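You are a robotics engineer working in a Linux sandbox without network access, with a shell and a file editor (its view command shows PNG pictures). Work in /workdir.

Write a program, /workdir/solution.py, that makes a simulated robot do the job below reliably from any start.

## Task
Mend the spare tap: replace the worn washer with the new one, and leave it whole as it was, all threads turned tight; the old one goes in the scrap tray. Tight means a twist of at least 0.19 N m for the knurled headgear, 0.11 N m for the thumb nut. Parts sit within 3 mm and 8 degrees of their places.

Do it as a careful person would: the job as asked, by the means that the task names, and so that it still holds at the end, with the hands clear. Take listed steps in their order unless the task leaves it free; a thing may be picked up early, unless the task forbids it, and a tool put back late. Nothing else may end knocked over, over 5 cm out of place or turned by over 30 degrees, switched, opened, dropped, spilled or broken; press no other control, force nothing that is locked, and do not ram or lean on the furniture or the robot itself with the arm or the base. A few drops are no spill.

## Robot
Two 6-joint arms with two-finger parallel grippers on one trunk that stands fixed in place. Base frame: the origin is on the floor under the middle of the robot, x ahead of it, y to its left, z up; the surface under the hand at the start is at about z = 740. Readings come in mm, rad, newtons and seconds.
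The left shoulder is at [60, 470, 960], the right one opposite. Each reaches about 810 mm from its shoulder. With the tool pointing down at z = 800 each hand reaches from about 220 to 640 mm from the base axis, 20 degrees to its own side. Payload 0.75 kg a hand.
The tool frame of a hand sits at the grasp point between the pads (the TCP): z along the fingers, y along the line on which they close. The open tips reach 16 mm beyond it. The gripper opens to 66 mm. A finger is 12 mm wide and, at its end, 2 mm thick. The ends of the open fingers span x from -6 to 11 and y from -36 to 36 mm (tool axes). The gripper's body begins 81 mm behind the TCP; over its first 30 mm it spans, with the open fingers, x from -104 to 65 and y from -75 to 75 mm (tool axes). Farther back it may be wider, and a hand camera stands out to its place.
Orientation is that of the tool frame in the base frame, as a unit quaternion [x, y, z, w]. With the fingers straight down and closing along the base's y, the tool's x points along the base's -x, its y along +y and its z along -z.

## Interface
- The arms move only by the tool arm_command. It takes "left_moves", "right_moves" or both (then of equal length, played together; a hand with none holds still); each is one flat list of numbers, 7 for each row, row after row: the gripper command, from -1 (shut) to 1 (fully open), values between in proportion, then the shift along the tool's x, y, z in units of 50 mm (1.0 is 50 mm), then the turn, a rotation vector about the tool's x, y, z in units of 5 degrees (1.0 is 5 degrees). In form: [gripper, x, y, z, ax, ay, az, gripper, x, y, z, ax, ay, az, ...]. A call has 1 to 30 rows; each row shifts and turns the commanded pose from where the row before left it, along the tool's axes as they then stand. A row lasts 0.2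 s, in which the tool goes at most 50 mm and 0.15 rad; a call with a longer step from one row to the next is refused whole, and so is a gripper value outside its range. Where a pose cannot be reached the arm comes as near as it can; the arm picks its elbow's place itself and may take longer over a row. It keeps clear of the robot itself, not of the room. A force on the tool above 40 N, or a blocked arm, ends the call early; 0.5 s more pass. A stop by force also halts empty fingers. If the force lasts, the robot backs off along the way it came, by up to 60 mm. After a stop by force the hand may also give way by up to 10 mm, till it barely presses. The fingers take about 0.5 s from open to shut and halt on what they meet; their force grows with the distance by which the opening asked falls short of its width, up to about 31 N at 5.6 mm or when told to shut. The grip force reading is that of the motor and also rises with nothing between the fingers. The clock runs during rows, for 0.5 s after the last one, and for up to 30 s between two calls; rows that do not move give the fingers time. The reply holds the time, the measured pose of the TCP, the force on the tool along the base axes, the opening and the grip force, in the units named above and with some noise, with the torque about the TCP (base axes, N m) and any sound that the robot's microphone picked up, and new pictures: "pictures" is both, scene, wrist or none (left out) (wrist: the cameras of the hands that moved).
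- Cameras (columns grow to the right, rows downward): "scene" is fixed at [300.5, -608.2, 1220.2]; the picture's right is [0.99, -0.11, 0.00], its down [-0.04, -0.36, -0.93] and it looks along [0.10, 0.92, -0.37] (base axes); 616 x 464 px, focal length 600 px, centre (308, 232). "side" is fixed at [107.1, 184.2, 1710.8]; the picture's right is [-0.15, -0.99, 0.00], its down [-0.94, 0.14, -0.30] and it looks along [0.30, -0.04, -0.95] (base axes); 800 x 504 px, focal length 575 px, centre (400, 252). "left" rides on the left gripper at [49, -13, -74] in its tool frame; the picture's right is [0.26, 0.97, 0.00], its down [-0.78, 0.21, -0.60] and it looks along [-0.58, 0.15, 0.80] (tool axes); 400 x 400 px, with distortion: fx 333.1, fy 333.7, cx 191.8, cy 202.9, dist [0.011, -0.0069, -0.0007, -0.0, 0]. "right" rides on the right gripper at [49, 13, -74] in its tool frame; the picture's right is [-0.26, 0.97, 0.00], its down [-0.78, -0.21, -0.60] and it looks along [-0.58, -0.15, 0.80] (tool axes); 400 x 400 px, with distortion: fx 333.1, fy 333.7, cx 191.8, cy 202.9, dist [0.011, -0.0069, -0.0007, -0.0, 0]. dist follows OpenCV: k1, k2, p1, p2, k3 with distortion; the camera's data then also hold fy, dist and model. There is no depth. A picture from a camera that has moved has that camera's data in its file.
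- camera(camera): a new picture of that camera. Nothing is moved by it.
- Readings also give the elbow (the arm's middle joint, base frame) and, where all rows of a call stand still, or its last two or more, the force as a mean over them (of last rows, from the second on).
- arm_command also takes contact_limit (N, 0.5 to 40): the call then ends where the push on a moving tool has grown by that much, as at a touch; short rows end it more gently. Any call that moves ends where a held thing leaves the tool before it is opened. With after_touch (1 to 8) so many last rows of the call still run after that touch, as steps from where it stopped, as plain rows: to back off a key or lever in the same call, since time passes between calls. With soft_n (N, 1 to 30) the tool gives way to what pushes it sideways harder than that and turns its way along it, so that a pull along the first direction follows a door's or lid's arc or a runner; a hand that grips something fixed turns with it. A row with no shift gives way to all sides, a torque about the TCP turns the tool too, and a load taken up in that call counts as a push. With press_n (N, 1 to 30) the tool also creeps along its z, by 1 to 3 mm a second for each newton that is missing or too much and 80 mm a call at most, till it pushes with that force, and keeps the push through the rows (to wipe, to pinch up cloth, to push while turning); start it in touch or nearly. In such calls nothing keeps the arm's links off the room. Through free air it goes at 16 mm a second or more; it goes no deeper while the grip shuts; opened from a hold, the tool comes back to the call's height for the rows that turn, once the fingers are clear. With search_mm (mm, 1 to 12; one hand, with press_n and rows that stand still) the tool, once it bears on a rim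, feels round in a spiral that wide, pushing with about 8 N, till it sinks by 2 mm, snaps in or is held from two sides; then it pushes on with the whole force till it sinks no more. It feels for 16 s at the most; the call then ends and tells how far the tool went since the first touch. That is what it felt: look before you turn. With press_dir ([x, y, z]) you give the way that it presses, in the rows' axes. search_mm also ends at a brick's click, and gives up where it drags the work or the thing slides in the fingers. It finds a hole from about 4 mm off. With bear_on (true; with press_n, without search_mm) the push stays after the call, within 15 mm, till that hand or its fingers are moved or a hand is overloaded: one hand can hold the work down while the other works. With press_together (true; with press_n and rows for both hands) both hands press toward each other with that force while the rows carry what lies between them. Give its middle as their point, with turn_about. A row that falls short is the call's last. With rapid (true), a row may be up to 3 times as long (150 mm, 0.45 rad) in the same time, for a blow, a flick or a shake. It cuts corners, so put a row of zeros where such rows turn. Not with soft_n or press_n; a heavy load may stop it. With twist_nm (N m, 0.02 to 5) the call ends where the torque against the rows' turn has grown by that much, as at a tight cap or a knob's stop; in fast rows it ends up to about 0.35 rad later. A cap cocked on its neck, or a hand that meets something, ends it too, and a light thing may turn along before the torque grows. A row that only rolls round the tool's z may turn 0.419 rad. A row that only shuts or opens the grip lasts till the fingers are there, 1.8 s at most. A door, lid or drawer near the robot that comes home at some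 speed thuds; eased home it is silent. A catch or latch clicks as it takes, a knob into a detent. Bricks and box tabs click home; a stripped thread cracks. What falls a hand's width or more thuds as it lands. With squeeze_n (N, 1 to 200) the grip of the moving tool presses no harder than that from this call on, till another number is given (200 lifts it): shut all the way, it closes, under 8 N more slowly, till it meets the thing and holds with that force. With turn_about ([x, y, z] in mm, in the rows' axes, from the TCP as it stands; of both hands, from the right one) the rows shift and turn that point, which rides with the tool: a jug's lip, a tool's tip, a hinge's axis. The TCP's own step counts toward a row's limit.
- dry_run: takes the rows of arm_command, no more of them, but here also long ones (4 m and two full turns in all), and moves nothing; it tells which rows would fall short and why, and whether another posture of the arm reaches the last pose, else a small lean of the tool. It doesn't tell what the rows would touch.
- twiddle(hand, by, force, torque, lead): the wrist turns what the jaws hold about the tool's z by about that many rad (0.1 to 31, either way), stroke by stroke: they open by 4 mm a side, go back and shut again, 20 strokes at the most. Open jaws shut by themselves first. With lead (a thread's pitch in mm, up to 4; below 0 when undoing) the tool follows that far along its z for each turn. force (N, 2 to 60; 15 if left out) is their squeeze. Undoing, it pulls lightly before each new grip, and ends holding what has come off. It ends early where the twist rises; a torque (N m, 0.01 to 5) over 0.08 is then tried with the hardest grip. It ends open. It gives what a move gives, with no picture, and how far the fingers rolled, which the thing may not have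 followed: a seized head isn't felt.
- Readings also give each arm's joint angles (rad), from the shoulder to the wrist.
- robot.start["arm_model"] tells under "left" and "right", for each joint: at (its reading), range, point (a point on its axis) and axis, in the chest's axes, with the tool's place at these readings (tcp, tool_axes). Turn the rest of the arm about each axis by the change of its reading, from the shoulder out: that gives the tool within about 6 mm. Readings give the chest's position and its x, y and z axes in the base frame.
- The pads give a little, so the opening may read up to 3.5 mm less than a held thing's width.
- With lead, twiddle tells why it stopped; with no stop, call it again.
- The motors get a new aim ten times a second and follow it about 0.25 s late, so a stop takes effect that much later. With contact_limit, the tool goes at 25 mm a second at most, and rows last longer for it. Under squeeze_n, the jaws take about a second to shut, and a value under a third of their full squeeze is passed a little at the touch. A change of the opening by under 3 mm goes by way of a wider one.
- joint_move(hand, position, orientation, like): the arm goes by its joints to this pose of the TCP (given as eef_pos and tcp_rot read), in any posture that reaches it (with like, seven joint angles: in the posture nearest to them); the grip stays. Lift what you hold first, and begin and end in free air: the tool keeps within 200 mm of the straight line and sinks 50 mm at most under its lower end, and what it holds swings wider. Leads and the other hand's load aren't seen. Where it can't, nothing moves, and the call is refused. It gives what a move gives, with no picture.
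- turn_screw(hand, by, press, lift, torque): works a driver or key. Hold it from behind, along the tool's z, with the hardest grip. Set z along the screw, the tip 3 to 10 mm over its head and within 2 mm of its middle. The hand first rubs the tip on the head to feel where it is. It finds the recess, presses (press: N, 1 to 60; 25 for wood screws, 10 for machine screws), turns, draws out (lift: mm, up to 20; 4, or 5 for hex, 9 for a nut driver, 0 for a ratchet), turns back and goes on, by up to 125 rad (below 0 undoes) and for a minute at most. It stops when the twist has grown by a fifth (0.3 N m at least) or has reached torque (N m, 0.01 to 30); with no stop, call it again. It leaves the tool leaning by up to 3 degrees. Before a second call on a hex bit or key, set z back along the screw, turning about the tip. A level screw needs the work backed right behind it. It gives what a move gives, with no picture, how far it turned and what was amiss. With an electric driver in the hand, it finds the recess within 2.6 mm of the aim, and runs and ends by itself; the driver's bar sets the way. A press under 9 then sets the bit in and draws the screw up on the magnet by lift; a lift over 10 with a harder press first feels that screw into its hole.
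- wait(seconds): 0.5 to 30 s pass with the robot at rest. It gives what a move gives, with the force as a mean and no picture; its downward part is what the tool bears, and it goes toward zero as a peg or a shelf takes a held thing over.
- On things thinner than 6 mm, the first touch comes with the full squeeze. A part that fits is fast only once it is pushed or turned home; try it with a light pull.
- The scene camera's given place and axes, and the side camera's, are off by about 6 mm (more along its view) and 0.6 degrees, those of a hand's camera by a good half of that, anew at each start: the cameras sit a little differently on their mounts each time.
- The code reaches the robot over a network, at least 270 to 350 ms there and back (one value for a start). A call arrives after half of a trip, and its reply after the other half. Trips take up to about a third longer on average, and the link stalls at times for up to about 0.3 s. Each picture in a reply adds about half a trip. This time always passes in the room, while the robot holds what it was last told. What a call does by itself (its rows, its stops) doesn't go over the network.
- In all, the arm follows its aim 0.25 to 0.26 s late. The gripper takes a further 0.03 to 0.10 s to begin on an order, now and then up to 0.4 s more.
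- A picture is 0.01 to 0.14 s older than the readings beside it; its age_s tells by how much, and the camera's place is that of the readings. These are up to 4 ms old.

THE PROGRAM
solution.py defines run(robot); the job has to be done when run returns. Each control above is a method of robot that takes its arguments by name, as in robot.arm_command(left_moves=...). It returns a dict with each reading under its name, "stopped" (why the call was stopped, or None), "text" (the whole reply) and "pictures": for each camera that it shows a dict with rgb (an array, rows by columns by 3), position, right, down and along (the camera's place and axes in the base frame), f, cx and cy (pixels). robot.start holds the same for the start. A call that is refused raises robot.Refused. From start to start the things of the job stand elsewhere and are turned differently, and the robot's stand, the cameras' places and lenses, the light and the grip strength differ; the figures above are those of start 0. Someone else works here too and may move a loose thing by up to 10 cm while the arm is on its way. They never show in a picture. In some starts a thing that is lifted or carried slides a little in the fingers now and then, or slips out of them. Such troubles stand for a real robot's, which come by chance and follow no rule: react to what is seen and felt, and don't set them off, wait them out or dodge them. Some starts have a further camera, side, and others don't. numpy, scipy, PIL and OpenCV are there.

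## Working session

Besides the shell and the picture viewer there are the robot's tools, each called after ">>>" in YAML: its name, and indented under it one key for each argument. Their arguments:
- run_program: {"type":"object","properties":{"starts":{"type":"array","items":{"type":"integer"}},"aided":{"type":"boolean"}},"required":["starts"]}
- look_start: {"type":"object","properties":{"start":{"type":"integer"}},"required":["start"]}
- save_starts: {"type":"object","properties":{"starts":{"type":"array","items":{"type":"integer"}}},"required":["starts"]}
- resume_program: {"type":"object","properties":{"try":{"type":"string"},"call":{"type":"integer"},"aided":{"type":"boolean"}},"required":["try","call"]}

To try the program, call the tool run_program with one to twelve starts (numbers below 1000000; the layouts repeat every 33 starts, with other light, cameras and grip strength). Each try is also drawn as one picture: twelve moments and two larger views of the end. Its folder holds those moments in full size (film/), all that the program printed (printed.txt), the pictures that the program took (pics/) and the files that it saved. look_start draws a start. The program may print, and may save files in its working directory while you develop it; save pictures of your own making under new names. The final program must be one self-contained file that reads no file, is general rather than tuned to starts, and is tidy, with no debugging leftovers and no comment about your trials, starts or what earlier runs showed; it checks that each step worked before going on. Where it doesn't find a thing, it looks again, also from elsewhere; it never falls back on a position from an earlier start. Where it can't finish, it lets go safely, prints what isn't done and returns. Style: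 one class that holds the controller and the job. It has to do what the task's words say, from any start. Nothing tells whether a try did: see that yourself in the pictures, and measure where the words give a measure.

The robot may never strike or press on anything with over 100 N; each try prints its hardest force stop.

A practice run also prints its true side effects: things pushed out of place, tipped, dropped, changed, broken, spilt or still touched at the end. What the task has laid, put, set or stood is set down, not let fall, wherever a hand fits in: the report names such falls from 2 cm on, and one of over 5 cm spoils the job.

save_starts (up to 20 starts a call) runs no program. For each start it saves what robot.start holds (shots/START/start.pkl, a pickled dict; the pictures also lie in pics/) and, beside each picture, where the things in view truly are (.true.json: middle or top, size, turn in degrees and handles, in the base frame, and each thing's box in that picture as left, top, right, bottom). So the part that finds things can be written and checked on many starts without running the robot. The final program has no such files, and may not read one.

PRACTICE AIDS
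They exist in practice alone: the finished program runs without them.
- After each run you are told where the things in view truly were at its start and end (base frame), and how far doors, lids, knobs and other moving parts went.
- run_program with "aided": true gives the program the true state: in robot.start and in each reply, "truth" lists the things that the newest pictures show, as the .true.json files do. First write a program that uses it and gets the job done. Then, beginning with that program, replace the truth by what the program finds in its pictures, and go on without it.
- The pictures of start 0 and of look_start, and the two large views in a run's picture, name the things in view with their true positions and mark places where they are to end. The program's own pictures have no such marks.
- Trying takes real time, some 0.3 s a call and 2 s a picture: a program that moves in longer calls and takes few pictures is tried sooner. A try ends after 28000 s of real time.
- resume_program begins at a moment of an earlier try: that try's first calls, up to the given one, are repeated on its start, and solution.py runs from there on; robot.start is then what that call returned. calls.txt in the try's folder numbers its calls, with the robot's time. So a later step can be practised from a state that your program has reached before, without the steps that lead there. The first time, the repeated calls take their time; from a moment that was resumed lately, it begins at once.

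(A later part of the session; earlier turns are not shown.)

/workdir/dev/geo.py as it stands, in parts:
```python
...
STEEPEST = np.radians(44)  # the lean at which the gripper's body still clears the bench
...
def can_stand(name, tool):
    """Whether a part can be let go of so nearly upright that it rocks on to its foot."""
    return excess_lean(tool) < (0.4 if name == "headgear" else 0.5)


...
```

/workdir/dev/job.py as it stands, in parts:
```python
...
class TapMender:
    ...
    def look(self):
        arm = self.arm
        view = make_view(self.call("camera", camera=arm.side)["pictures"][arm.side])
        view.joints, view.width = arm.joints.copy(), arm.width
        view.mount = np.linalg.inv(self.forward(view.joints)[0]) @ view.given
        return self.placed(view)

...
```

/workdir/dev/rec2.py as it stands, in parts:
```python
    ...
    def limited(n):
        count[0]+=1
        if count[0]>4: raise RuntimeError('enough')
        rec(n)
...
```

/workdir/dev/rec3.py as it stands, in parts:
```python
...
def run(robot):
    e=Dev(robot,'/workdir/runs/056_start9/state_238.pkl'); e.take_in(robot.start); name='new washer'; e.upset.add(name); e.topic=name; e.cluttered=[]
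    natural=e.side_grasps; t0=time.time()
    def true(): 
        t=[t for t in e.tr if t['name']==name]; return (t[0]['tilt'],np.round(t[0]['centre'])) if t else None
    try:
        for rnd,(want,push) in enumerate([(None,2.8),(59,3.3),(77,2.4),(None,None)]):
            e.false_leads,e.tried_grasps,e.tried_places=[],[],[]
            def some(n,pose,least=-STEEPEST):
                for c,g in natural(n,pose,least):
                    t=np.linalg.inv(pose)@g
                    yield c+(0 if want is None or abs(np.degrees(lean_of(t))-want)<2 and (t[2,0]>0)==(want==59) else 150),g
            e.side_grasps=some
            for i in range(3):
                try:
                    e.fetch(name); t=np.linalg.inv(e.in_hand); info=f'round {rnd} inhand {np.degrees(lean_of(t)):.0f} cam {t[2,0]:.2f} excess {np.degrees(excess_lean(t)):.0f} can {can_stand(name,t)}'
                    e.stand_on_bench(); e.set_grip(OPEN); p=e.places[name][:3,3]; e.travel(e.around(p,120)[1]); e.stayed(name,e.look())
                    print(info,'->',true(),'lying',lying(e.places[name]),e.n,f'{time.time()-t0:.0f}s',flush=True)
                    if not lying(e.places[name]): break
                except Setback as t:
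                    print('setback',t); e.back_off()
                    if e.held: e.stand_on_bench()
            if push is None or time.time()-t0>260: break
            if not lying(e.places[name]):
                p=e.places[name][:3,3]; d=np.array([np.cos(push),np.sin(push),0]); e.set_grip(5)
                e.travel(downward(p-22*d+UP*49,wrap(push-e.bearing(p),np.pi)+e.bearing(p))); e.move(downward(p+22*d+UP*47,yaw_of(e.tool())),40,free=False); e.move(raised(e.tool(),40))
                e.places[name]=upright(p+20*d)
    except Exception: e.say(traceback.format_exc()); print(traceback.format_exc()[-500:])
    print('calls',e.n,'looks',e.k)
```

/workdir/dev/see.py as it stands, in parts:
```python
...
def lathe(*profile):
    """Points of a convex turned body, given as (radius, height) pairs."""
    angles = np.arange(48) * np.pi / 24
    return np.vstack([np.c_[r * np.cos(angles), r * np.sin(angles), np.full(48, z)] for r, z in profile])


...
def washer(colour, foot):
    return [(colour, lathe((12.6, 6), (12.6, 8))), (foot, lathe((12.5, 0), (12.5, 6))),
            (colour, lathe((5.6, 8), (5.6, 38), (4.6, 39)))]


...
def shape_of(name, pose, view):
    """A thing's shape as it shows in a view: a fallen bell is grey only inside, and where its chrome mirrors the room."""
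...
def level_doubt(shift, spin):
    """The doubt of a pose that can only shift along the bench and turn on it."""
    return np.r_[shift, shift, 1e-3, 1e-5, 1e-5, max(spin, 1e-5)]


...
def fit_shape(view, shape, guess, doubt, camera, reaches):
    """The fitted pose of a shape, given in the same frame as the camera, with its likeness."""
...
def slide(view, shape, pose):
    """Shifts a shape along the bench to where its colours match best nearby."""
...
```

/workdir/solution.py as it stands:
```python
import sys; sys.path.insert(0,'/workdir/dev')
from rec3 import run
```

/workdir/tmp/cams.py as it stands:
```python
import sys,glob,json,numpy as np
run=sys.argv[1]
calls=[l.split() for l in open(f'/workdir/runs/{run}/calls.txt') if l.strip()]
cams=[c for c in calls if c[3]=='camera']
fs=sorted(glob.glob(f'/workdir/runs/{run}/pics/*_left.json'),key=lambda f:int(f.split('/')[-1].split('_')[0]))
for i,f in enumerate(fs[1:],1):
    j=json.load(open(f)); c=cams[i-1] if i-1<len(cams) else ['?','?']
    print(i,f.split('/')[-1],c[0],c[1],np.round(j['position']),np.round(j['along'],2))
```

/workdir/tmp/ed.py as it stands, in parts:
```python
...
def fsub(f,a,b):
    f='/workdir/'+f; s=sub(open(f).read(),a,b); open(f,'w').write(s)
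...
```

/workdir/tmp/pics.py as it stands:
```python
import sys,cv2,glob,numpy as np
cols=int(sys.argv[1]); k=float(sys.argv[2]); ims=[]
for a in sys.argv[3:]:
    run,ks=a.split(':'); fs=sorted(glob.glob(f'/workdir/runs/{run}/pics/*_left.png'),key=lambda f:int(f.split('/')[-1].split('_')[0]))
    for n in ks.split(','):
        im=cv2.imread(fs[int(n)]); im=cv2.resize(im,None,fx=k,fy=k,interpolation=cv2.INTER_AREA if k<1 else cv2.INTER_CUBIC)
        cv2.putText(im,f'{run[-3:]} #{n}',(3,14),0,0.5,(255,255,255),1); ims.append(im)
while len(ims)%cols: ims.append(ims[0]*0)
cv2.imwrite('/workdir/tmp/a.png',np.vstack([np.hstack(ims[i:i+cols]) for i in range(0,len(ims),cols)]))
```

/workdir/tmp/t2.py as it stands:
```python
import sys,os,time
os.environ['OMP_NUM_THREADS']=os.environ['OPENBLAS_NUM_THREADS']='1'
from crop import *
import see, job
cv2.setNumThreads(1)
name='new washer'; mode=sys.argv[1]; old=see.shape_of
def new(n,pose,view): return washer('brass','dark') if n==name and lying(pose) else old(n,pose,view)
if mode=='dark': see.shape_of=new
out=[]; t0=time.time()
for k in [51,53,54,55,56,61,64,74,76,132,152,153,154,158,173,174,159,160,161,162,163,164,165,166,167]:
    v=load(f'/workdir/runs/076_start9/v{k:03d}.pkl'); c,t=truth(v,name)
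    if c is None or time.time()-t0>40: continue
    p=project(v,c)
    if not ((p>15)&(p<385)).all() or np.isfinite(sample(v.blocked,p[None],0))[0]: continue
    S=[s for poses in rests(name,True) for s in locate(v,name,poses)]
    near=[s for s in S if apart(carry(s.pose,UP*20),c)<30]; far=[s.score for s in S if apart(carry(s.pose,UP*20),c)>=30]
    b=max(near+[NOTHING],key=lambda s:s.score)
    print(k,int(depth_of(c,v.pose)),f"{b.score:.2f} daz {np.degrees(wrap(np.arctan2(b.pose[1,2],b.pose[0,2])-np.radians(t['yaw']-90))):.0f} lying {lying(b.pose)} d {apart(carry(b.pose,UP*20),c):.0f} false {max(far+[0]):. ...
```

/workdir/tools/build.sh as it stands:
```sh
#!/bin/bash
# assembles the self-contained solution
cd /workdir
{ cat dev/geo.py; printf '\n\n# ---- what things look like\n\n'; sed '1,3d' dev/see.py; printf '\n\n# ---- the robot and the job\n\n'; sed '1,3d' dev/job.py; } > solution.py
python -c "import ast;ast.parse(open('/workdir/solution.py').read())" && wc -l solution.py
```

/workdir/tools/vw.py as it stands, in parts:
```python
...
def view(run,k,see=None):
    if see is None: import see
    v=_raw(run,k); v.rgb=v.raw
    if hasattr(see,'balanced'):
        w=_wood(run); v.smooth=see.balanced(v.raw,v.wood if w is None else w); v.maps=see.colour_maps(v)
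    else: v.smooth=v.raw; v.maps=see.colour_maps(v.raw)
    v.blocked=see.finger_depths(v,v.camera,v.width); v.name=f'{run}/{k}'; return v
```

```bash
cd /workdir/tmp; cat > e95.py <<'EOF'
from ed import *
fsub('dev/see.py','''        score, pose = max((slide(view, shape_of(name, start, view), start) for start in starts), key=lambda result: result[0])
        if score > 0.25:
            shape, doubt = shape_of(name, pose, view), level_doubt(5, 0.15 * (len(rests) > 1))
            found.append(fit_shape(view, shape, slide(view, shape, pose)[1], doubt, view.pose, (6, 3, 2)))
''','''        slid = sorted((slide(view, shape_of(name, start, view), start) for start in starts), key=lambda result: -result[0])
        end_for_end = [result for result in slid if result[1][:3, 2] @ slid[0][1][:3, 2] < -0.1]
        for score, pose in slid[:1] + end_for_end[:1]:
            if score > 0.25:
                shape, doubt = shape_of(name, pose, view), level_doubt(5, 0.15 * (len(rests) > 1))
                found.append(fit_shape(view, shape, slide(view, shape, pose)[1], doubt, view.pose, (6, 3, 2)))
''')
fsub('dev/see.py','''def washer(colour, foot):
    return [(colour, lathe((12.6, 6), (12.6, 8))), (foot, lathe((12.5, 0), (12.5, 6))),''','''def washer(colour):
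    return [(colour, lathe((12.6, 6), (12.6, 8))), (None, lathe((12.5, 0), (12.5, 6))),''')
fsub('dev/see.py','washer("green", None)','washer("green")')
fsub('dev/see.py','washer("brass", None)','washer("brass")')
fsub('dev/job.py','''                yield cost + 100 * (STEEPEST - lean) + 40 * (not can_stand(name, np.linalg.inv(pose) @ grasp)), grasp
''','''                tool = np.linalg.inv(pose) @ grasp
                hidden = "washer" in name and (tool @ self.camera_mount)[2, 2] > 0.85
                yield cost + 100 * (STEEPEST - lean) + 40 * (not can_stand(name, tool)) + 200 * hidden, grasp
''')
fsub('dev/job.py','''        Where there is no room for these, a short part can be taken by its ends."""''','''        Where there is no room for these, a short part can be taken by its ends. Seen end on, a washer's foot hides it."""''')
EOF
python e95.py; (timeout 60 python t2.py none > s1.txt 2>&1 & timeout 25 python sim.py /workdir/dev "new washer" 6 0 > s2.txt 2>&1; wait); paste s0.txt s1.txt; cat s2.txt
```

```text
51 366 0.81 daz 54 lying True d 1 false 0.64	51 366 0.81 daz -129 lying True d 8 false 0.64
54 361 0.77 daz 50 lying True d 2 false 0.00	54 361 0.77 daz 50 lying True d 2 false 0.00
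55 164 0.70 daz -93 lying True d 20 false 0.00	55 164 0.75 daz 51 lying True d 1 false 0.00
56 105 0.37 daz -25 lying False d 23 false 0.00	56 105 0.86 daz 52 lying True d 1 false 0.00
61 158 0.85 daz 8 lying True d 2 false 0.00	61 158 0.85 daz 8 lying True d 2 false 0.00
64 352 0.70 daz 6 lying True d 2 false 0.58	64 352 0.70 daz 6 lying True d 2 false 0.58
74 301 0.56 daz 4 lying True d 1 false 0.67	74 301 0.56 daz 4 lying True d 1 false 0.67
76 313 0.75 daz 8 lying True d 2 false 0.00	76 313 0.75 daz 8 lying True d 2 false 0.00
132 152 0.37 daz 12 lying False d 8 false 0.00	132 152 0.62 daz 8 lying True d 2 false 0.00
152 156 0.77 daz 8 lying True d 2 false 0.00	152 156 0.77 daz 8 lying True d 2 false 0.00
153 96 0.92 daz 8 lying True d 2 false 0.00	153 96 0.92 daz 8 lying True d 2 false 0.00
154 95 0.82 daz -172 lying False d 6 false 0.00	154 95 0.92 daz 8 lying True d 3 false 0.00
158 219 0.51 daz 2 lying True d 25 false 0.67	158 219 0.51 daz 2 lying True d 25 false 0.67
173 153 0.76 daz 10 lying True d 1 false 0.59	173 153 0.76 daz 10 lying True d 1 false 0.61
174 150 0.93 daz 8 lying True d 0 false 0.58	174 150 0.93 daz 8 lying True d 0 false 0.58
159 397 0.85 daz 5 lying True d 1 false 0.66	159 397 0.85 daz 5 lying True d 1 false 0.66
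161 395 0.83 daz 8 lying True d 1 false 0.67	161 395 0.83 daz 8 lying True d 1 false 0.67
164 306 0.76 daz 6 lying True d 1 false 0.66	164 306 0.76 daz 6 lying True d 1 false 0.66
165 291 0.59 daz 7 lying True d 0 false 0.56	165 291 0.61 daz 156 lying True d 7 false 0.61
167 212 0.90 daz 8 lying True d 1 false 0.62	167 212 0.90 daz 8 lying True d 1 false 0.62
3 14s [541  20] az-18 lean35 inhand138 tilt94 | [330 305] az14 lean0 inhand103 tilt90 | [330 305] az-61 lean26 inhand77 tilt27
1 0s [601 156] az112 lean26 inhand77 tilt27
1 1s [557 -28] az147 lean39 inhand68 tilt24
2 2s [290   5] az-89 lean9 inhand94 tilt90 | [305 225] az15 lean26 inhand77 tilt27
2 1s [357 249] az-76 lean9 inhand94 tilt90 | [305 225] az15 lean26 inhand77 tilt27
2 1s [495 -16] az48 lean17 inhand103 tilt90 | [280 190] az38 lean44 inhand59 tilt15
2 1s [266 215] az94 lean9 inhand94 tilt90 | [280 205] az25 lean35 inhand68 tilt24
1 0s [375 -66] az175 lean35 inhand68 tilt18
2 1s [292 194] az-99 lean9 inhand112 tilt90 | [280 205] az10 lean35 inhand68 tilt24
[0 3 5 1]
```

```bash
cd /workdir; python - <<'EOF'
s=open('dev/rec3.py').read()
s=s.replace("[(None,2.8),(59,3.3),(77,2.4),(None,None)]","[(77,-0.3),(77,None)]").replace("time.time()-t0>260","time.time()-t0>70")
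s=s.replace("    natural=e.side_grasps;","    look=e.look; k0=e.k\n    def limited():\n        if time.time()-t0>150: raise RuntimeError('enough')\n        return look()\n    e.look=limited\n    natural=e.side_grasps;")
open('dev/rec3.py','w').write(s)
EOF
cd dev; python -c "import rec3"
```

```text
(no output)
```

>>> resume_program:
  try: "056_start9"
  call: 238
  aided: true

```text
start 9: the program ran to its end; ended at 847 s after 126 calls; force stops 3, the hardest at 40 N; side effects: none; picture: runs/077_start9/film.png
truly, at the start (base frame, mm): new washer middle [268.0, 58.0, 759.0], turned 90.0 degrees; bell cover middle [386.0, 150.0, 838.0], turned -90.0 degrees; cross handle middle [386.0, 150.0, 870.0], turned -90.0 degrees; thumb nut middle [386.0, 150.0, 885.0], turned -90.0 degrees; scrap top [441.0, 315.0, 744.0], turned -88.0 degrees; red tin middle [341.0, -185.0, 763.0], turned 0.0 degrees; scrap tray middle [441.0, 315.0, 753.0], turned -88.0 degrees; yellow tin middle [521.0, -185.0, 763.0], turned 0.0 degrees; rice rack middle [381.0, -325.0, 755.0], turned -90.0 degrees
truly, at the end (base frame, mm): new washer middle [332.0, 221.0, 755.0], turned 70.0 degrees; bell cover middle [370.0, 265.0, 764.0], turned -172.0 degrees; cross handle middle [363.0, 220.0, 746.0], turned -134.0 degrees; knurled headgear middle [326.0, 103.0, 778.0], turned 27.0 degrees; thumb nut middle [236.0, 168.0, 748.0], turned 4.0 degrees; worn washer middle [493.0, 234.0, 750.0], turned 54.0 degrees; scrap top [441.0, 315.0, 744.0], turned -88.0 degrees; scrap tray middle [441.0, 315.0, 753.0], turned -88.0 degrees; tap leaflet middle [681.0, 148.0, 873.0], turned -89.0 degrees; long spoon middle [284.0, -401.0, 757.0], turned -90.0 degrees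; spoon rest middle [284.0, -398.0, 748.0], turned -90.0 degrees; divider middle [391.0, -491.0, 755.0], turned -30.0 degrees; rice rack middle [381.0, -325.0, 755.0], turned -90.0 degrees; red tin middle [341.0, -185.0, 763.0], turned 0.0 degrees; tiffin frame middle [496.0, -400.0, 820.0], turned -90.0 degrees; yellow tin middle [521.0, -185.0, 763.0], turned 0.0 degrees
round 0 inhand 76 cam -0.97 excess 26 can True -> (0, array([303., 230., 759.])) lying False 280 53s
setback the arm was stopped on its way
setback the arm was stopped on its way
setback the arm was stopped on its way
calls 364 looks 73
```

```bash
cd /workdir; tools/build.sh; awk 'length>132{print FILENAME": "FNR": "length}' solution.py; python -c "import solution"; cp solution.py tmp/solution_078.py; for f in geo see job; do cp dev/$f.py tmp/${f}_078.py; done; grep -E "look [0-9]|X |> fetch|< best_grasp|< stayed|> search|!!|refit" runs/077_start9/log.txt | cut -c1-190 | sed -n 20,70p; diff tmp/solution_075.py solution.py | grep -c '^[<>]'
```

```text
1662 solution.py
[280 667s]      · refit 60 {pose=<[-81.92  80.89  -0.  ] y-134 l[-0.  0.]> score=0.90}
[280 667s]  < stayed True 
[285 681s]  > fetch new washer
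[287 683s]        !! dry_run {'every row is in reach': ''}
[287 683s]      < best_grasp <[-61.06  73.39  40.  ] y-43 l[0. 0.]> 
[291 690s]      · look 61 new washer [-54.6  72.3] z-5.0 y61.0 t77
[291 690s]          · refit 61 {pose=<[-64.2   77.95  -0.  ] y0 l[-0.  0.]> score=0.26}
[291 690s]      < stayed False 
[292 690s]        !! dry_run {'every row is in reach': ''}
[292 690s]      < best_grasp <[-40.16  67.17  17.27] y160 l[-0. -0.]> 
[296 701s]      · look 62 new washer [-54.6  72.3] z-5.0 y61.0 t77
[296 701s]          · refit 62 {pose=<[-67.    74.31  14.09] y-12 l[ 54.55 -11.73]> score=0.31}
[296 701s]      < stayed False 
[297 701s]        !! dry_run {'every row is in reach': ''}
[297 701s]      < best_grasp <[-130.07   23.23   16.23] y63 l[-11.63 -22.66]> 
[302 717s]      · look 63 new washer [-54.6  72.3] z-5.0 y61.0 t77
[302 717s]          · refit 63 {pose=<[-129.07   46.5    14.09] y-117 l[-25.6  -49.58]> score=0.27}
[302 717s]      < stayed False 
[303 717s]        !! dry_run {'every row is in reach': ''}
[303 717s]      < best_grasp <[-40.12  73.2   17.73] y-14 l[ 8.5  -2.16]> 
[307 728s]      · look 64 new washer [-54.6  72.3] z-5.0 y61.0 t77
[307 728s]          · refit 64 {pose=<[-69.13  77.59  14.09] y-16 l[ 53.66 -15.3 ]> score=0.77}
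[307 728s]      < stayed True 
[312 737s]    · look 65 new washer [-54.6  72.3] z-5.0 y63.0 t78
[312 737s]    · refit 65 {pose=<[-62.24  76.74  14.09] y-15 l[ 53.79 -14.82]> score=0.80}
[315 743s]      !! arm_command {'stopped': 'stopped in row 4 (left hand): the force on the tool passed its limit at 40 N (the readings are from after the stop); the commanded pose is now the
[315 743s]    X settle the arm was stopped on its way
[315 743s]  X fetch the arm was stopped on its way
[316 746s]  > fetch new washer
[318 747s]        !! dry_run {'every row is in reach': ''}
[318 747s]      < best_grasp <[-29.17  62.79  19.7 ] y-11 l[-28.36  -9.37]> 
[321 755s]      · look 66 new washer [-53.6  72.3] z-5.0 y64.0 t79
[321 755s]          · refit 66 {pose=<[-68.46  76.55  14.09] y-20 l[ 52.48 -18.94]> score=0.68}
[321 755s]      < stayed False 
[322 755s]        !! dry_run {'every row is in reach': ''}
[322 755s]      < best_grasp <[-48.64  69.33  17.27] y158 l[0. 0.]> 
[327 770s]      · look 67 new washer [-53.6  72.3] z-5.0 y64.0 t79
[327 770s]          · refit 67 {pose=<[-70.21  77.93  14.09] y-19 l[ 52.88 -17.8 ]> score=0.56}
[327 770s]      < stayed False 
[328 770s]        !! dry_run {'every row is in reach': ''}
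[328 770s]      < best_grasp <[-131.76   20.6    16.7 ] y59 l[ -8.98 -14.81]> 
[333 786s]      · look 68 new washer [-53.6  72.3] z-5.0 y64.0 t79
[333 786s]          · refit 68 {pose=<[-125.19   44.46   14.09] y-121 l[-28.93 -47.71]> score=0.00}
[333 786s]      < stayed False 
[334 786s]        !! dry_run {'every row is in reach': ''}
[334 786s]      < best_grasp <[-28.71  76.94  19.7 ] y-0 l[-26.06 -14.6 ]> 
[338 798s]      · look 69 new washer [-53.6  72.3] z-5.0 y64.0 t79
[338 798s]          · refit 69 {pose=<[-64.86  71.63  14.09] y0 l[55.8   0.18]> score=0.35}
[338 798s]      < stayed False 
[339 798s]        !! dry_run {'every row is in reach': ''}
[339 798s]      < best_grasp <[-42.92  65.6   17.27] y-26 l[ 0. -0.]> 
70
```

>>> run_program:
  starts: [149,150,151,152,153,154,155,156,157,158,159,160]
  aided: false

```text
start 149: the program ran to its end; ended at 1254 s after 568 calls; force stops 0; side effects: none; picture: runs/078_start149/film.png
truly, at the start (base frame, mm): new washer middle [233.0, 64.0, 759.0], turned 62.0 degrees; bell cover middle [336.0, 100.0, 838.0], turned -90.0 degrees; cross handle middle [336.0, 100.0, 870.0], turned -90.0 degrees; thumb nut middle [336.0, 100.0, 885.0], turned -90.0 degrees; scrap top [391.0, 265.0, 744.0], turned -88.0 degrees; red tin middle [291.0, -235.0, 763.0], turned 0.0 degrees; tap leaflet middle [601.0, 130.0, 873.0], turned -83.0 degrees; scrap tray middle [391.0, 265.0, 753.0], turned -88.0 degrees; yellow tin middle [471.0, -235.0, 763.0], turned 0.0 degrees
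truly, at the end (base frame, mm): new washer middle [336.0, 100.0, 817.0], turned 48.0 degrees; bell cover middle [337.0, 99.0, 838.0], turned -112.0 degrees; cross handle middle [336.0, 100.0, 870.0], turned -90.0 degrees; thumb nut middle [336.0, 100.0, 885.0], turned 60.0 degrees; worn washer middle [391.0, 264.0, 763.0], turned -98.0 degrees; scrap top [392.0, 264.0, 744.0], turned -88.0 degrees; scrap tray middle [392.0, 264.0, 753.0], turned -88.0 degrees; long spoon middle [234.0, -451.0, 757.0], turned -90.0 degrees; spoon rest middle [234.0, -448.0, 748.0], turned -90.0 degrees; rice rack middle [331.0, -375.0, 755.0], turned -90.0 degrees; divider middle [341.0, -541.0, 755.0], turned -30.0 degrees; red tin middle [291.0, -235.0, 763.0], turned 0.0 degrees; tap leaflet middle [601.0, 130.0, 873.0], turned -83.0 degrees; tiffin frame middle [446.0, -450.0, 820.0], turned -90.0 degrees; yellow tin middle [471.0, -235.0, 763.0], turned 0.0 degrees
Setback: the headgear needs a better grip.
Setback: the bell slipped in the fingers.
The tap is mended.

start 150: the program ran to its end; ended at 1116 s after 520 calls; force stops 0; side effects: none; picture: runs/078_start150/film.png
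truly, at the start (base frame, mm): new washer middle [368.0, -89.0, 759.0], turned -51.0 degrees; bell cover middle [336.0, 100.0, 838.0], turned -90.0 degrees; cross handle middle [336.0, 100.0, 870.0], turned -90.0 degrees; thumb nut middle [336.0, 100.0, 885.0], turned -90.0 degrees; scrap top [391.0, 265.0, 744.0], turned -88.0 degrees; scrap tray middle [391.0, 265.0, 753.0], turned -88.0 degrees; red tin middle [291.0, -235.0, 763.0], turned 0.0 degrees; yellow tin middle [471.0, -235.0, 763.0], turned 0.0 degrees; tap leaflet middle [619.0, 122.0, 873.0], turned -87.0 degrees
truly, at the end (base frame, mm): new washer middle [336.0, 99.0, 817.0], turned -39.0 degrees; bell cover middle [337.0, 99.0, 838.0], turned -106.0 degrees; cross handle middle [336.0, 100.0, 870.0], turned -15.0 degrees; thumb nut middle [336.0, 100.0, 885.0], turned 64.0 degrees; worn washer middle [393.0, 262.0, 763.0], turned -66.0 degrees; scrap top [391.0, 265.0, 744.0], turned -88.0 degrees; scrap tray middle [391.0, 265.0, 753.0], turned -88.0 degrees; long spoon middle [234.0, -451.0, 757.0], turned -90.0 degrees; spoon rest middle [234.0, -448.0, 748.0], turned -90.0 degrees; rice rack middle [331.0, -375.0, 755.0], turned -90.0 degrees; divider middle [341.0, -541.0, 755.0], turned -30.0 degrees; red tin middle [291.0, -235.0, 763.0], turned 0.0 degrees; tiffin frame middle [446.0, -450.0, 820.0], turned -90.0 degrees; tap leaflet middle [619.0, 122.0, 873.0], turned -87.0 degrees; yellow tin middle [471.0, -235.0, 763.0], turned 0.0 degrees
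The tap is mended.

start 151: the program ran to its end; ended at 1152 s after 538 calls; force stops 0; side effects: none; picture: runs/078_start151/film.png
truly, at the start (base frame, mm): new washer middle [299.0, 225.0, 759.0], turned -176.0 degrees; bell cover middle [336.0, 100.0, 838.0], turned -90.0 degrees; cross handle middle [336.0, 100.0, 870.0], turned -90.0 degrees; thumb nut middle [336.0, 100.0, 885.0], turned -90.0 degrees; scrap top [391.0, 265.0, 744.0], turned -88.0 degrees; red tin middle [291.0, -235.0, 763.0], turned 0.0 degrees; scrap tray middle [391.0, 265.0, 753.0], turned -88.0 degrees; yellow tin middle [471.0, -235.0, 763.0], turned 0.0 degrees; tap leaflet middle [665.0, 59.0, 873.0], turned -92.0 degrees
truly, at the end (base frame, mm): new washer middle [337.0, 100.0, 817.0], turned 176.0 degrees; bell cover middle [337.0, 100.0, 838.0], turned -89.0 degrees; cross handle middle [336.0, 100.0, 870.0], turned -13.0 degrees; thumb nut middle [336.0, 100.0, 885.0], turned 30.0 degrees; worn washer middle [391.0, 264.0, 763.0], turned -68.0 degrees; scrap top [392.0, 264.0, 744.0], turned -88.0 degrees; scrap tray middle [392.0, 264.0, 753.0], turned -88.0 degrees; long spoon middle [234.0, -451.0, 757.0], turned -90.0 degrees; spoon rest middle [234.0, -448.0, 748.0], turned -90.0 degrees; rice rack middle [331.0, -375.0, 755.0], turned -90.0 degrees; divider middle [341.0, -541.0, 755.0], turned -30.0 degrees; red tin middle [291.0, -235.0, 763.0], turned 0.0 degrees; tiffin frame middle [446.0, -450.0, 820.0], turned -90.0 degrees; yellow tin middle [471.0, -235.0, 763.0], turned 0.0 degrees
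Setback: the tray is not where it was seen.
Setback: the tray is not where it was seen.
Setback: the headgear slipped in the fingers.
The tap is mended.

start 152: the program ran to its end; ended at 1139 s after 525 calls; force stops 1, the hardest at 40 N; side effects: none; picture: runs/078_start152/film.png
truly, at the start (base frame, mm): new washer middle [358.0, -5.0, 759.0], turned -90.0 degrees; bell cover middle [336.0, 100.0, 838.0], turned -90.0 degrees; cross handle middle [336.0, 100.0, 870.0], turned -90.0 degrees; thumb nut middle [336.0, 100.0, 885.0], turned -90.0 degrees; scrap top [391.0, 265.0, 744.0], turned -88.0 degrees; scrap tray middle [391.0, 265.0, 753.0], turned -88.0 degrees; tap leaflet middle [603.0, 65.0, 873.0], turned -99.0 degrees; red tin middle [291.0, -235.0, 763.0], turned 0.0 degrees; yellow tin middle [471.0, -235.0, 763.0], turned 0.0 degrees; rice rack middle [331.0, -375.0, 755.0], turned -90.0 degrees
truly, at the end (base frame, mm): new washer middle [336.0, 100.0, 817.0], turned -61.0 degrees; bell cover middle [336.0, 99.0, 838.0], turned -74.0 degrees; cross handle middle [336.0, 100.0, 870.0], turned -82.0 degrees; thumb nut middle [336.0, 100.0, 885.0], turned 62.0 degrees; worn washer middle [391.0, 263.0, 763.0], turned -68.0 degrees; scrap top [391.0, 264.0, 744.0], turned -88.0 degrees; scrap tray middle [391.0, 264.0, 753.0], turned -88.0 degrees; long spoon middle [234.0, -451.0, 757.0], turned -90.0 degrees; spoon rest middle [234.0, -448.0, 748.0], turned -90.0 degrees; rice rack middle [331.0, -375.0, 755.0], turned -90.0 degrees; divider middle [341.0, -541.0, 755.0], turned -30.0 degrees; red tin middle [291.0, -235.0, 763.0], turned 0.0 degrees; tiffin frame middle [446.0, -450.0, 820.0], turned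 -90.0 degrees; tap leaflet middle [603.0, 65.0, 873.0], turned -99.0 degrees; yellow tin middle [471.0, -235.0, 763.0], turned 0.0 degrees
Setback: the new washer is not between the fingers.
The tap is mended.

start 153: the program ran to its end; ended at 1150 s after 531 calls; force stops 0; side effects: none; picture: runs/078_start153/film.png
truly, at the start (base frame, mm): new washer middle [409.0, -33.0, 759.0], turned 21.0 degrees; bell cover middle [386.0, 100.0, 838.0], turned -90.0 degrees; cross handle middle [386.0, 100.0, 870.0], turned -90.0 degrees; knurled headgear middle [386.0, 100.0, 848.0], turned -90.0 degrees; thumb nut middle [386.0, 100.0, 885.0], turned -90.0 degrees; scrap top [441.0, 265.0, 744.0], turned -88.0 degrees; scrap tray middle [441.0, 265.0, 753.0], turned -88.0 degrees; red tin middle [341.0, -235.0, 763.0], turned 0.0 degrees; yellow tin middle [521.0, -235.0, 763.0], turned 0.0 degrees; tap leaflet middle [662.0, 83.0, 873.0], turned -86.0 degrees
truly, at the end (base frame, mm): new washer middle [386.0, 100.0, 817.0], turned 6.0 degrees; bell cover middle [387.0, 99.0, 838.0], turned -86.0 degrees; cross handle middle [386.0, 100.0, 870.0], turned -83.0 degrees; knurled headgear middle [386.0, 100.0, 848.0], turned -84.0 degrees; thumb nut middle [386.0, 100.0, 885.0], turned 64.0 degrees; worn washer middle [442.0, 264.0, 763.0], turned -69.0 degrees; scrap top [441.0, 265.0, 744.0], turned -88.0 degrees; scrap tray middle [441.0, 265.0, 753.0], turned -88.0 degrees; long spoon middle [284.0, -451.0, 757.0], turned -90.0 degrees; spoon rest middle [284.0, -448.0, 748.0], turned -90.0 degrees; rice rack middle [381.0, -375.0, 755.0], turned -90.0 degrees; divider middle [391.0, -541.0, 755.0], turned -30.0 degrees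; red tin middle [341.0, -235.0, 763.0], turned 0.0 degrees; tiffin frame middle [496.0, -450.0, 820.0], turned -90.0 degrees
The tap is mended.

start 154: the program ran to its end; ended at 1158 s after 540 calls; force stops 0; side effects: none; picture: runs/078_start154/film.png
truly, at the start (base frame, mm): new washer middle [324.0, -92.0, 759.0], turned 77.0 degrees; bell cover middle [386.0, 150.0, 838.0], turned -90.0 degrees; cross handle middle [386.0, 150.0, 870.0], turned -90.0 degrees; thumb nut middle [386.0, 150.0, 885.0], turned -90.0 degrees; scrap top [441.0, 315.0, 744.0], turned -88.0 degrees; red tin middle [341.0, -185.0, 763.0], turned 0.0 degrees; scrap tray middle [441.0, 315.0, 753.0], turned -88.0 degrees; yellow tin middle [521.0, -185.0, 763.0], turned 0.0 degrees; rice rack middle [381.0, -325.0, 755.0], turned -90.0 degrees; tap leaflet middle [676.0, 137.0, 873.0], turned -93.0 degrees
truly, at the end (base frame, mm): new washer middle [386.0, 150.0, 817.0], turned 98.0 degrees; bell cover middle [387.0, 149.0, 838.0], turned -90.0 degrees; cross handle middle [386.0, 150.0, 870.0], turned -86.0 degrees; thumb nut middle [386.0, 150.0, 885.0], turned 60.0 degrees; worn washer middle [442.0, 315.0, 763.0], turned -68.0 degrees; scrap top [442.0, 315.0, 744.0], turned -88.0 degrees; scrap tray middle [442.0, 315.0, 753.0], turned -88.0 degrees; long spoon middle [284.0, -401.0, 757.0], turned -90.0 degrees; spoon rest middle [284.0, -398.0, 748.0], turned -90.0 degrees; divider middle [391.0, -491.0, 755.0], turned -30.0 degrees; rice rack middle [381.0, -325.0, 755.0], turned -90.0 degrees; tiffin frame middle [496.0, -400.0, 820.0], turned -90.0 degrees; red tin middle [341.0, -185.0, 763.0], turned 0.0 degrees; tap leaflet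 middle [676.0, 137.0, 873.0], turned -93.0 degrees
The tap is mended.

start 155: the program ran to its end; ended at 1162 s after 533 calls; force stops 0; side effects: none; picture: runs/078_start155/film.png
truly, at the start (base frame, mm): new washer middle [329.0, 55.0, 759.0], turned 132.0 degrees; bell cover middle [336.0, 150.0, 838.0], turned -90.0 degrees; cross handle middle [336.0, 150.0, 870.0], turned -90.0 degrees; thumb nut middle [336.0, 150.0, 885.0], turned -90.0 degrees; scrap top [391.0, 315.0, 744.0], turned -88.0 degrees; tiffin frame middle [446.0, -400.0, 820.0], turned -90.0 degrees; divider middle [341.0, -491.0, 755.0], turned -30.0 degrees; sauce cup middle [511.0, -525.0, 754.0], turned -90.0 degrees; long spoon middle [234.0, -401.0, 757.0], turned -90.0 degrees; rice rack middle [331.0, -325.0, 755.0], turned -90.0 degrees; spoon rest middle [234.0, -398.0, 748.0], turned -90.0 degrees; tiffin leaflet middle [685.0, -400.0, 873.0], turned -90.0 degrees; yellow tin middle [471.0, -185.0, 763.0], turned 0.0 degrees; scrap tray middle [391.0, 315.0, 753.0], turned -88.0 degrees; red tin middle [291.0, -185.0, 763.0], turned 0.0 degrees
truly, at the end (base frame, mm): new washer middle [337.0, 150.0, 817.0], turned 140.0 degrees; bell cover middle [337.0, 150.0, 838.0], turned 4.0 degrees; cross handle middle [336.0, 150.0, 870.0], turned -88.0 degrees; thumb nut middle [336.0, 150.0, 885.0], turned 63.0 degrees; scrap top [392.0, 315.0, 744.0], turned -88.0 degrees; scrap tray middle [392.0, 315.0, 753.0], turned -88.0 degrees; long spoon middle [234.0, -401.0, 757.0], turned -90.0 degrees; spoon rest middle [234.0, -398.0, 748.0], turned -90.0 degrees; divider middle [341.0, -491.0, 755.0], turned -30.0 degrees; rice rack middle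 [331.0, -325.0, 755.0], turned -90.0 degrees; tiffin frame middle [446.0, -400.0, 820.0], turned -90.0 degrees; tap leaflet middle [599.0, 142.0, 873.0], turned -84.0 degrees; red tin middle [291.0, -185.0, 763.0], turned 0.0 degrees
Setback: the worn washer slipped in the fingers.
The tap is mended.

start 156: the program ran to its end; ended at 1198 s after 556 calls; force stops 0; side effects: none; picture: runs/078_start156/film.png
truly, at the start (base frame, mm): new washer middle [348.0, -13.0, 759.0], turned 124.0 degrees; bell cover middle [336.0, 100.0, 838.0], turned -90.0 degrees; cross handle middle [336.0, 100.0, 870.0], turned -90.0 degrees; thumb nut middle [336.0, 100.0, 885.0], turned -90.0 degrees; scrap top [391.0, 265.0, 744.0], turned -88.0 degrees; scrap tray middle [391.0, 265.0, 753.0], turned -88.0 degrees; red tin middle [291.0, -235.0, 763.0], turned 0.0 degrees; yellow tin middle [471.0, -235.0, 763.0], turned 0.0 degrees; tap leaflet middle [631.0, 124.0, 873.0], turned -93.0 degrees
truly, at the end (base frame, mm): new washer middle [336.0, 99.0, 817.0], turned 130.0 degrees; bell cover middle [336.0, 99.0, 838.0], turned -88.0 degrees; cross handle middle [336.0, 100.0, 870.0], turned -83.0 degrees; thumb nut middle [336.0, 100.0, 885.0], turned 43.0 degrees; worn washer middle [390.0, 265.0, 763.0], turned -69.0 degrees; scrap top [391.0, 265.0, 744.0], turned -88.0 degrees; scrap tray middle [391.0, 265.0, 753.0], turned -88.0 degrees; long spoon middle [234.0, -451.0, 757.0], turned -90.0 degrees; spoon rest middle [234.0, -448.0, 748.0], turned -90.0 degrees; rice rack middle [331.0, -375.0, 755.0], turned -90.0 degrees; divider middle [341.0, -541.0, 755.0], turned -30.0 degrees; red tin middle [291.0, -235.0, 763.0], turned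 0.0 degrees; tiffin frame middle [446.0, -450.0, 820.0], turned -90.0 degrees; tap leaflet middle [631.0, 124.0, 873.0], turned -93.0 degrees; yellow tin middle [471.0, -235.0, 763.0], turned 0.0 degrees
Setback: the headgear needs a better grip.
The tap is mended.

start 157: the program ran to its end; ended at 1144 s after 517 calls; force stops 0; side effects: none; picture: runs/078_start157/film.png
truly, at the start (base frame, mm): new washer middle [446.0, -31.0, 759.0], turned 81.0 degrees; bell cover middle [336.0, 100.0, 838.0], turned -90.0 degrees; cross handle middle [336.0, 100.0, 870.0], turned -90.0 degrees; thumb nut middle [336.0, 100.0, 885.0], turned -90.0 degrees; scrap top [391.0, 265.0, 744.0], turned -88.0 degrees; red tin middle [291.0, -235.0, 763.0], turned 0.0 degrees; yellow tin middle [471.0, -235.0, 763.0], turned 0.0 degrees; scrap tray middle [391.0, 265.0, 753.0], turned -88.0 degrees; tap leaflet middle [623.0, 76.0, 873.0], turned -92.0 degrees
truly, at the end (base frame, mm): new washer middle [337.0, 100.0, 817.0], turned 81.0 degrees; bell cover middle [337.0, 99.0, 838.0], turned -90.0 degrees; cross handle middle [336.0, 100.0, 870.0], turned -92.0 degrees; thumb nut middle [336.0, 100.0, 885.0], turned 61.0 degrees; worn washer middle [392.0, 265.0, 763.0], turned -69.0 degrees; scrap top [391.0, 265.0, 744.0], turned -88.0 degrees; scrap tray middle [391.0, 265.0, 753.0], turned -88.0 degrees; long spoon middle [234.0, -451.0, 757.0], turned -90.0 degrees; spoon rest middle [234.0, -448.0, 748.0], turned -90.0 degrees; rice rack middle [331.0, -375.0, 755.0], turned -90.0 degrees; red tin middle [291.0, -235.0, 763.0], turned 0.0 degrees; divider middle [341.0, -541.0, 755.0], turned -30.0 degrees; tiffin frame middle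 [446.0, -450.0, 820.0], turned -90.0 degrees; tap leaflet middle [623.0, 76.0, 873.0], turned -92.0 degrees; yellow tin middle [471.0, -235.0, 763.0], turned 0.0 degrees
The tap is mended.

start 158: the program ran to its end; ended at 1139 s after 528 calls; force stops 0; side effects: none; picture: runs/078_start158/film.png
truly, at the start (base frame, mm): new washer middle [243.0, 37.0, 759.0], turned 97.0 degrees; bell cover middle [336.0, 200.0, 838.0], turned -90.0 degrees; cross handle middle [336.0, 200.0, 870.0], turned -90.0 degrees; thumb nut middle [336.0, 200.0, 885.0], turned -90.0 degrees; scrap top [391.0, 365.0, 744.0], turned -88.0 degrees; divider middle [341.0, -441.0, 755.0], turned -30.0 degrees; tiffin frame middle [446.0, -350.0, 820.0], turned -90.0 degrees; sauce cup middle [511.0, -475.0, 754.0], turned -90.0 degrees; long spoon middle [234.0, -351.0, 757.0], turned -90.0 degrees; scrap tray middle [391.0, 365.0, 753.0], turned -88.0 degrees; spoon rest middle [234.0, -348.0, 748.0], turned -90.0 degrees; rice rack middle [331.0, -275.0, 755.0], turned -90.0 degrees; tiffin leaflet middle [685.0, -350.0, 873.0], turned -90.0 degrees; tap leaflet middle [625.0, 199.0, 873.0], turned -77.0 degrees; yellow tin middle [471.0, -135.0, 763.0], turned 0.0 degrees; red tin middle [291.0, -135.0, 763.0], turned 0.0 degrees
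truly, at the end (base frame, mm): new washer middle [337.0, 200.0, 817.0], turned 134.0 degrees; bell cover middle [337.0, 199.0, 838.0], turned -90.0 degrees; cross handle middle [336.0, 200.0, 870.0], turned -98.0 degrees; thumb nut middle [336.0, 200.0, 885.0], turned 69.0 degrees; worn washer middle [393.0, 363.0, 763.0], turned -63.0 degrees; scrap top [392.0, 364.0, 744.0], turned -88.0 degrees; scrap tray middle [392.0, 364.0, 753.0], turned -88.0 degrees; long spoon middle [234.0, -351.0, 757.0], turned -90.0 degrees; divider middle [341.0, -441.0, 755.0], turned -30.0 degrees; spoon rest middle [234.0, -348.0, 748.0], turned -90.0 degrees; tap leaflet middle [625.0, 199.0, 873.0], turned -77.0 degrees; rice rack middle [331.0, -275.0, 755.0], turned -90.0 degrees; tiffin frame middle [446.0, -350.0, 820.0], turned -90.0 degrees; red tin middle [291.0, -135.0, 763.0], turned 0.0 degrees; sauce cup middle [511.0, -475.0, 754.0], turned -90.0 degrees
The tap is mended.

start 159: the program ran to its end; ended at 1181 s after 541 calls; force stops 0; side effects: none; picture: runs/078_start159/film.png
truly, at the start (base frame, mm): new washer middle [370.0, 232.0, 759.0], turned 18.0 degrees; bell cover middle [336.0, 100.0, 838.0], turned -90.0 degrees; cross handle middle [336.0, 100.0, 870.0], turned -90.0 degrees; thumb nut middle [336.0, 100.0, 885.0], turned -90.0 degrees; scrap top [306.0, -60.0, 744.0], turned 146.0 degrees; scrap tray middle [306.0, -60.0, 753.0], turned 146.0 degrees; red tin middle [291.0, -235.0, 763.0], turned 0.0 degrees; yellow tin middle [471.0, -235.0, 763.0], turned 0.0 degrees; tap leaflet middle [636.0, 104.0, 873.0], turned -102.0 degrees
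truly, at the end (base frame, mm): new washer middle [336.0, 99.0, 817.0], turned 3.0 degrees; bell cover middle [337.0, 99.0, 838.0], turned -89.0 degrees; cross handle middle [336.0, 100.0, 870.0], turned -81.0 degrees; thumb nut middle [336.0, 100.0, 885.0], turned 65.0 degrees; worn washer middle [305.0, -59.0, 763.0], turned -87.0 degrees; scrap top [307.0, -63.0, 744.0], turned 146.0 degrees; long spoon middle [234.0, -451.0, 757.0], turned -90.0 degrees; spoon rest middle [234.0, -448.0, 748.0], turned -90.0 degrees; rice rack middle [331.0, -375.0, 755.0], turned -90.0 degrees; red tin middle [291.0, -235.0, 763.0], turned 0.0 degrees; divider middle [341.0, -541.0, 755.0], turned -30.0 degrees; tiffin frame middle [446.0, -450.0, 820.0], turned -90.0 degrees; tap leaflet middle [636.0, 104.0, 873.0], turned -102.0 degrees; yellow tin middle [471.0, -235.0, 763.0], turned 0.0 degrees
Setback: the nut has slid too far in the fingers.
The tap is mended.

start 160: the program ran to its end; ended at 2938 s after 1283 calls; force stops 0; side effects: none; picture: runs/078_start160/film.png
truly, at the start (base frame, mm): new washer middle [234.0, -61.0, 759.0], turned -117.0 degrees; bell cover middle [336.0, 100.0, 838.0], turned -90.0 degrees; cross handle middle [336.0, 100.0, 870.0], turned -90.0 degrees; thumb nut middle [336.0, 100.0, 885.0], turned -90.0 degrees; scrap top [391.0, 265.0, 744.0], turned -88.0 degrees; scrap tray middle [391.0, 265.0, 753.0], turned -88.0 degrees; red tin middle [291.0, -235.0, 763.0], turned 0.0 degrees; yellow tin middle [471.0, -235.0, 763.0], turned 0.0 degrees; tap leaflet middle [628.0, 54.0, 873.0], turned -93.0 degrees
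truly, at the end (base frame, mm): new washer middle [337.0, 99.0, 817.0], turned -9.0 degrees; bell cover middle [499.0, 305.0, 760.0], turned -162.0 degrees; cross handle middle [279.0, 201.0, 762.0], turned 9.0 degrees; knurled headgear middle [224.0, 70.0, 778.0], turned 123.0 degrees; thumb nut middle [280.0, 202.0, 748.0], turned 8.0 degrees; worn washer middle [392.0, 262.0, 763.0], turned -69.0 degrees; scrap top [391.0, 265.0, 744.0], turned -88.0 degrees; scrap tray middle [391.0, 265.0, 753.0], turned -88.0 degrees; long spoon middle [234.0, -451.0, 757.0], turned -90.0 degrees; spoon rest middle [234.0, -448.0, 748.0], turned -90.0 degrees; rice rack middle [331.0, -375.0, 755.0], turned -90.0 degrees; divider middle [341.0, -541.0, 755.0], turned -30.0 degrees; red tin middle [291.0, -235.0, 763.0], turned 0.0 degrees; tiffin frame middle [446.0, -450.0, 820.0], turned -90.0 degrees; yellow tin middle [471.0, -235.0, 763.0], turned 0.0 degrees; tap leaflet middle [628.0, 54.0, 873.0], turned -93.0 degrees
Setback: the headgear is nowhere to be seen.
Setback: the headgear is nowhere to be seen.
Setback: the headgear is nowhere to be seen.
Setback: the headgear is nowhere to be seen.
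Setback: the headgear is nowhere to be seen.
Setback: the headgear is nowhere to be seen.
Setback: the headgear is nowhere to be seen.
Setback: the headgear is nowhere to be seen.
Setback: the headgear is nowhere to be seen.
Setback: the headgear is nowhere to be seen.
Setback: the headgear is nowhere to be seen.
Setback: the headgear is nowhere to be seen.
Setback: the headgear is nowhere to be seen.
Setback: the headgear is nowhere to be seen.
Setback: the headgear is nowhere to be seen.
Setback: the headgear is nowhere to be seen.
Setback: the headgear is nowhere to be seen.
Setback: the headgear is nowhere to be seen.
Setback: the headgear is nowhere to be seen.
Setback: the headgear is nowhere to be seen.
Stopped because a step keeps failing. Not done: fitting the headgear, fitting the bell, fitting the handle, fitting the nut.
```

```bash
cd /workdir; python tmp/cams.py 078_start160 | sed -n 22,52p; python tmp/pics.py 6 0.75 078_start160:24,33,34,35,36,37,38,39,40,41,42,43,44,45,46,47,48,49; cp tmp/a.png tmp/b.png; python tmp/pics.py 6 0.75 078_start155:25,26,27,28,29,30,31,32,33,34,35,36
```

```text
22 167_left.json 134 323.3 [ 584.  351. 1004.] [-0.26 -0.52 -0.81]
23 184_left.json 149 356.2 [317. 160. 989.] [ 0.2  -0.55 -0.81]
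24 222_left.json 183 435.1 [313. 106. 984.] [ 0.07 -0.58 -0.81]
25 234_left.json 194 457.0 [318. 158. 942.] [ 0.2  -0.56 -0.81]
26 248_left.json 207 482.4 [263. 236. 984.] [ 0.57 -0.22 -0.79]
27 264_left.json 222 512.1 [326. 294. 988.] [ 0.56 -0.21 -0.8 ]
28 271_left.json 229 525.8 [226. -72. 927.] [ 0.26  0.21 -0.94]
29 275_left.json 232 534.8 [ 294.  158. 1136.] [ 0.11 -0.17 -0.98]
30 277_left.json 234 537.8 [ 371.  237. 1145.] [ 0.17 -0.15 -0.97]
31 279_left.json 236 541.2 [ 196.  102. 1132.] [ 0.06 -0.18 -0.98]
32 281_left.json 238 544.3 [  90.   82. 1137.] [ 0.01 -0.21 -0.98]
33 283_left.json 240 548.8 [ 425.  330. 1139.] [ 0.18 -0.1  -0.98]
34 288_left.json 245 560.4 [224.  58. 930.] [ 0.24  0.21 -0.95]
35 292_left.json 248 569.8 [ 292.  157. 1142.] [ 0.11 -0.18 -0.98]
36 294_left.json 250 572.8 [ 373.  234. 1135.] [ 0.14 -0.13 -0.98]
37 296_left.json 252 576.1 [ 197.  106. 1138.] [ 0.07 -0.2  -0.98]
38 298_left.json 254 579.1 [  91.   81. 1136.] [ 0.01 -0.2  -0.98]
39 300_left.json 256 583.3 [ 424.  332. 1141.] [ 0.19 -0.1  -0.98]
40 305_left.json 261 594.9 [353. -13. 859.] [-0.82 -0.37 -0.43]
41 312_left.json 267 605.1 [309. -28. 818.] [-0.83 -0.36 -0.43]
42 314_left.json 269 607.3 [309. -28. 818.] [-0.83 -0.36 -0.43]
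43 316_left.json 271 610.3 [308. -28. 838.] [-0.83 -0.36 -0.43]
44 321_left.json 276 625.9 [276. 159. 921.] [ 0.62 -0.67 -0.4 ]
45 345_left.json 298 669.2 [317. 156. 939.] [ 0.19 -0.56 -0.81]
46 350_left.json 303 676.6 [263.  83. 902.] [ 0.06 -0.58 -0.81]
47 353_left.json 306 684.0 [ 292.  157. 1140.] [ 0.11 -0.19 -0.98]
48 355_left.json 308 687.0 [ 372.  232. 1140.] [ 0.15 -0.14 -0.98]
49 357_left.json 310 690.4 [ 196.  107. 1139.] [ 0.07 -0.21 -0.98]
50 359_left.json 312 693.4 [  92.   80. 1136.] [ 0.01 -0.2  -0.98]
51 361_left.json 314 697.5 [ 424.  334. 1143.] [ 0.19 -0.1  -0.98]
52 365_left.json 317 706.1 [451.  98. 987.] [-0.58 -0.03 -0.81]
```

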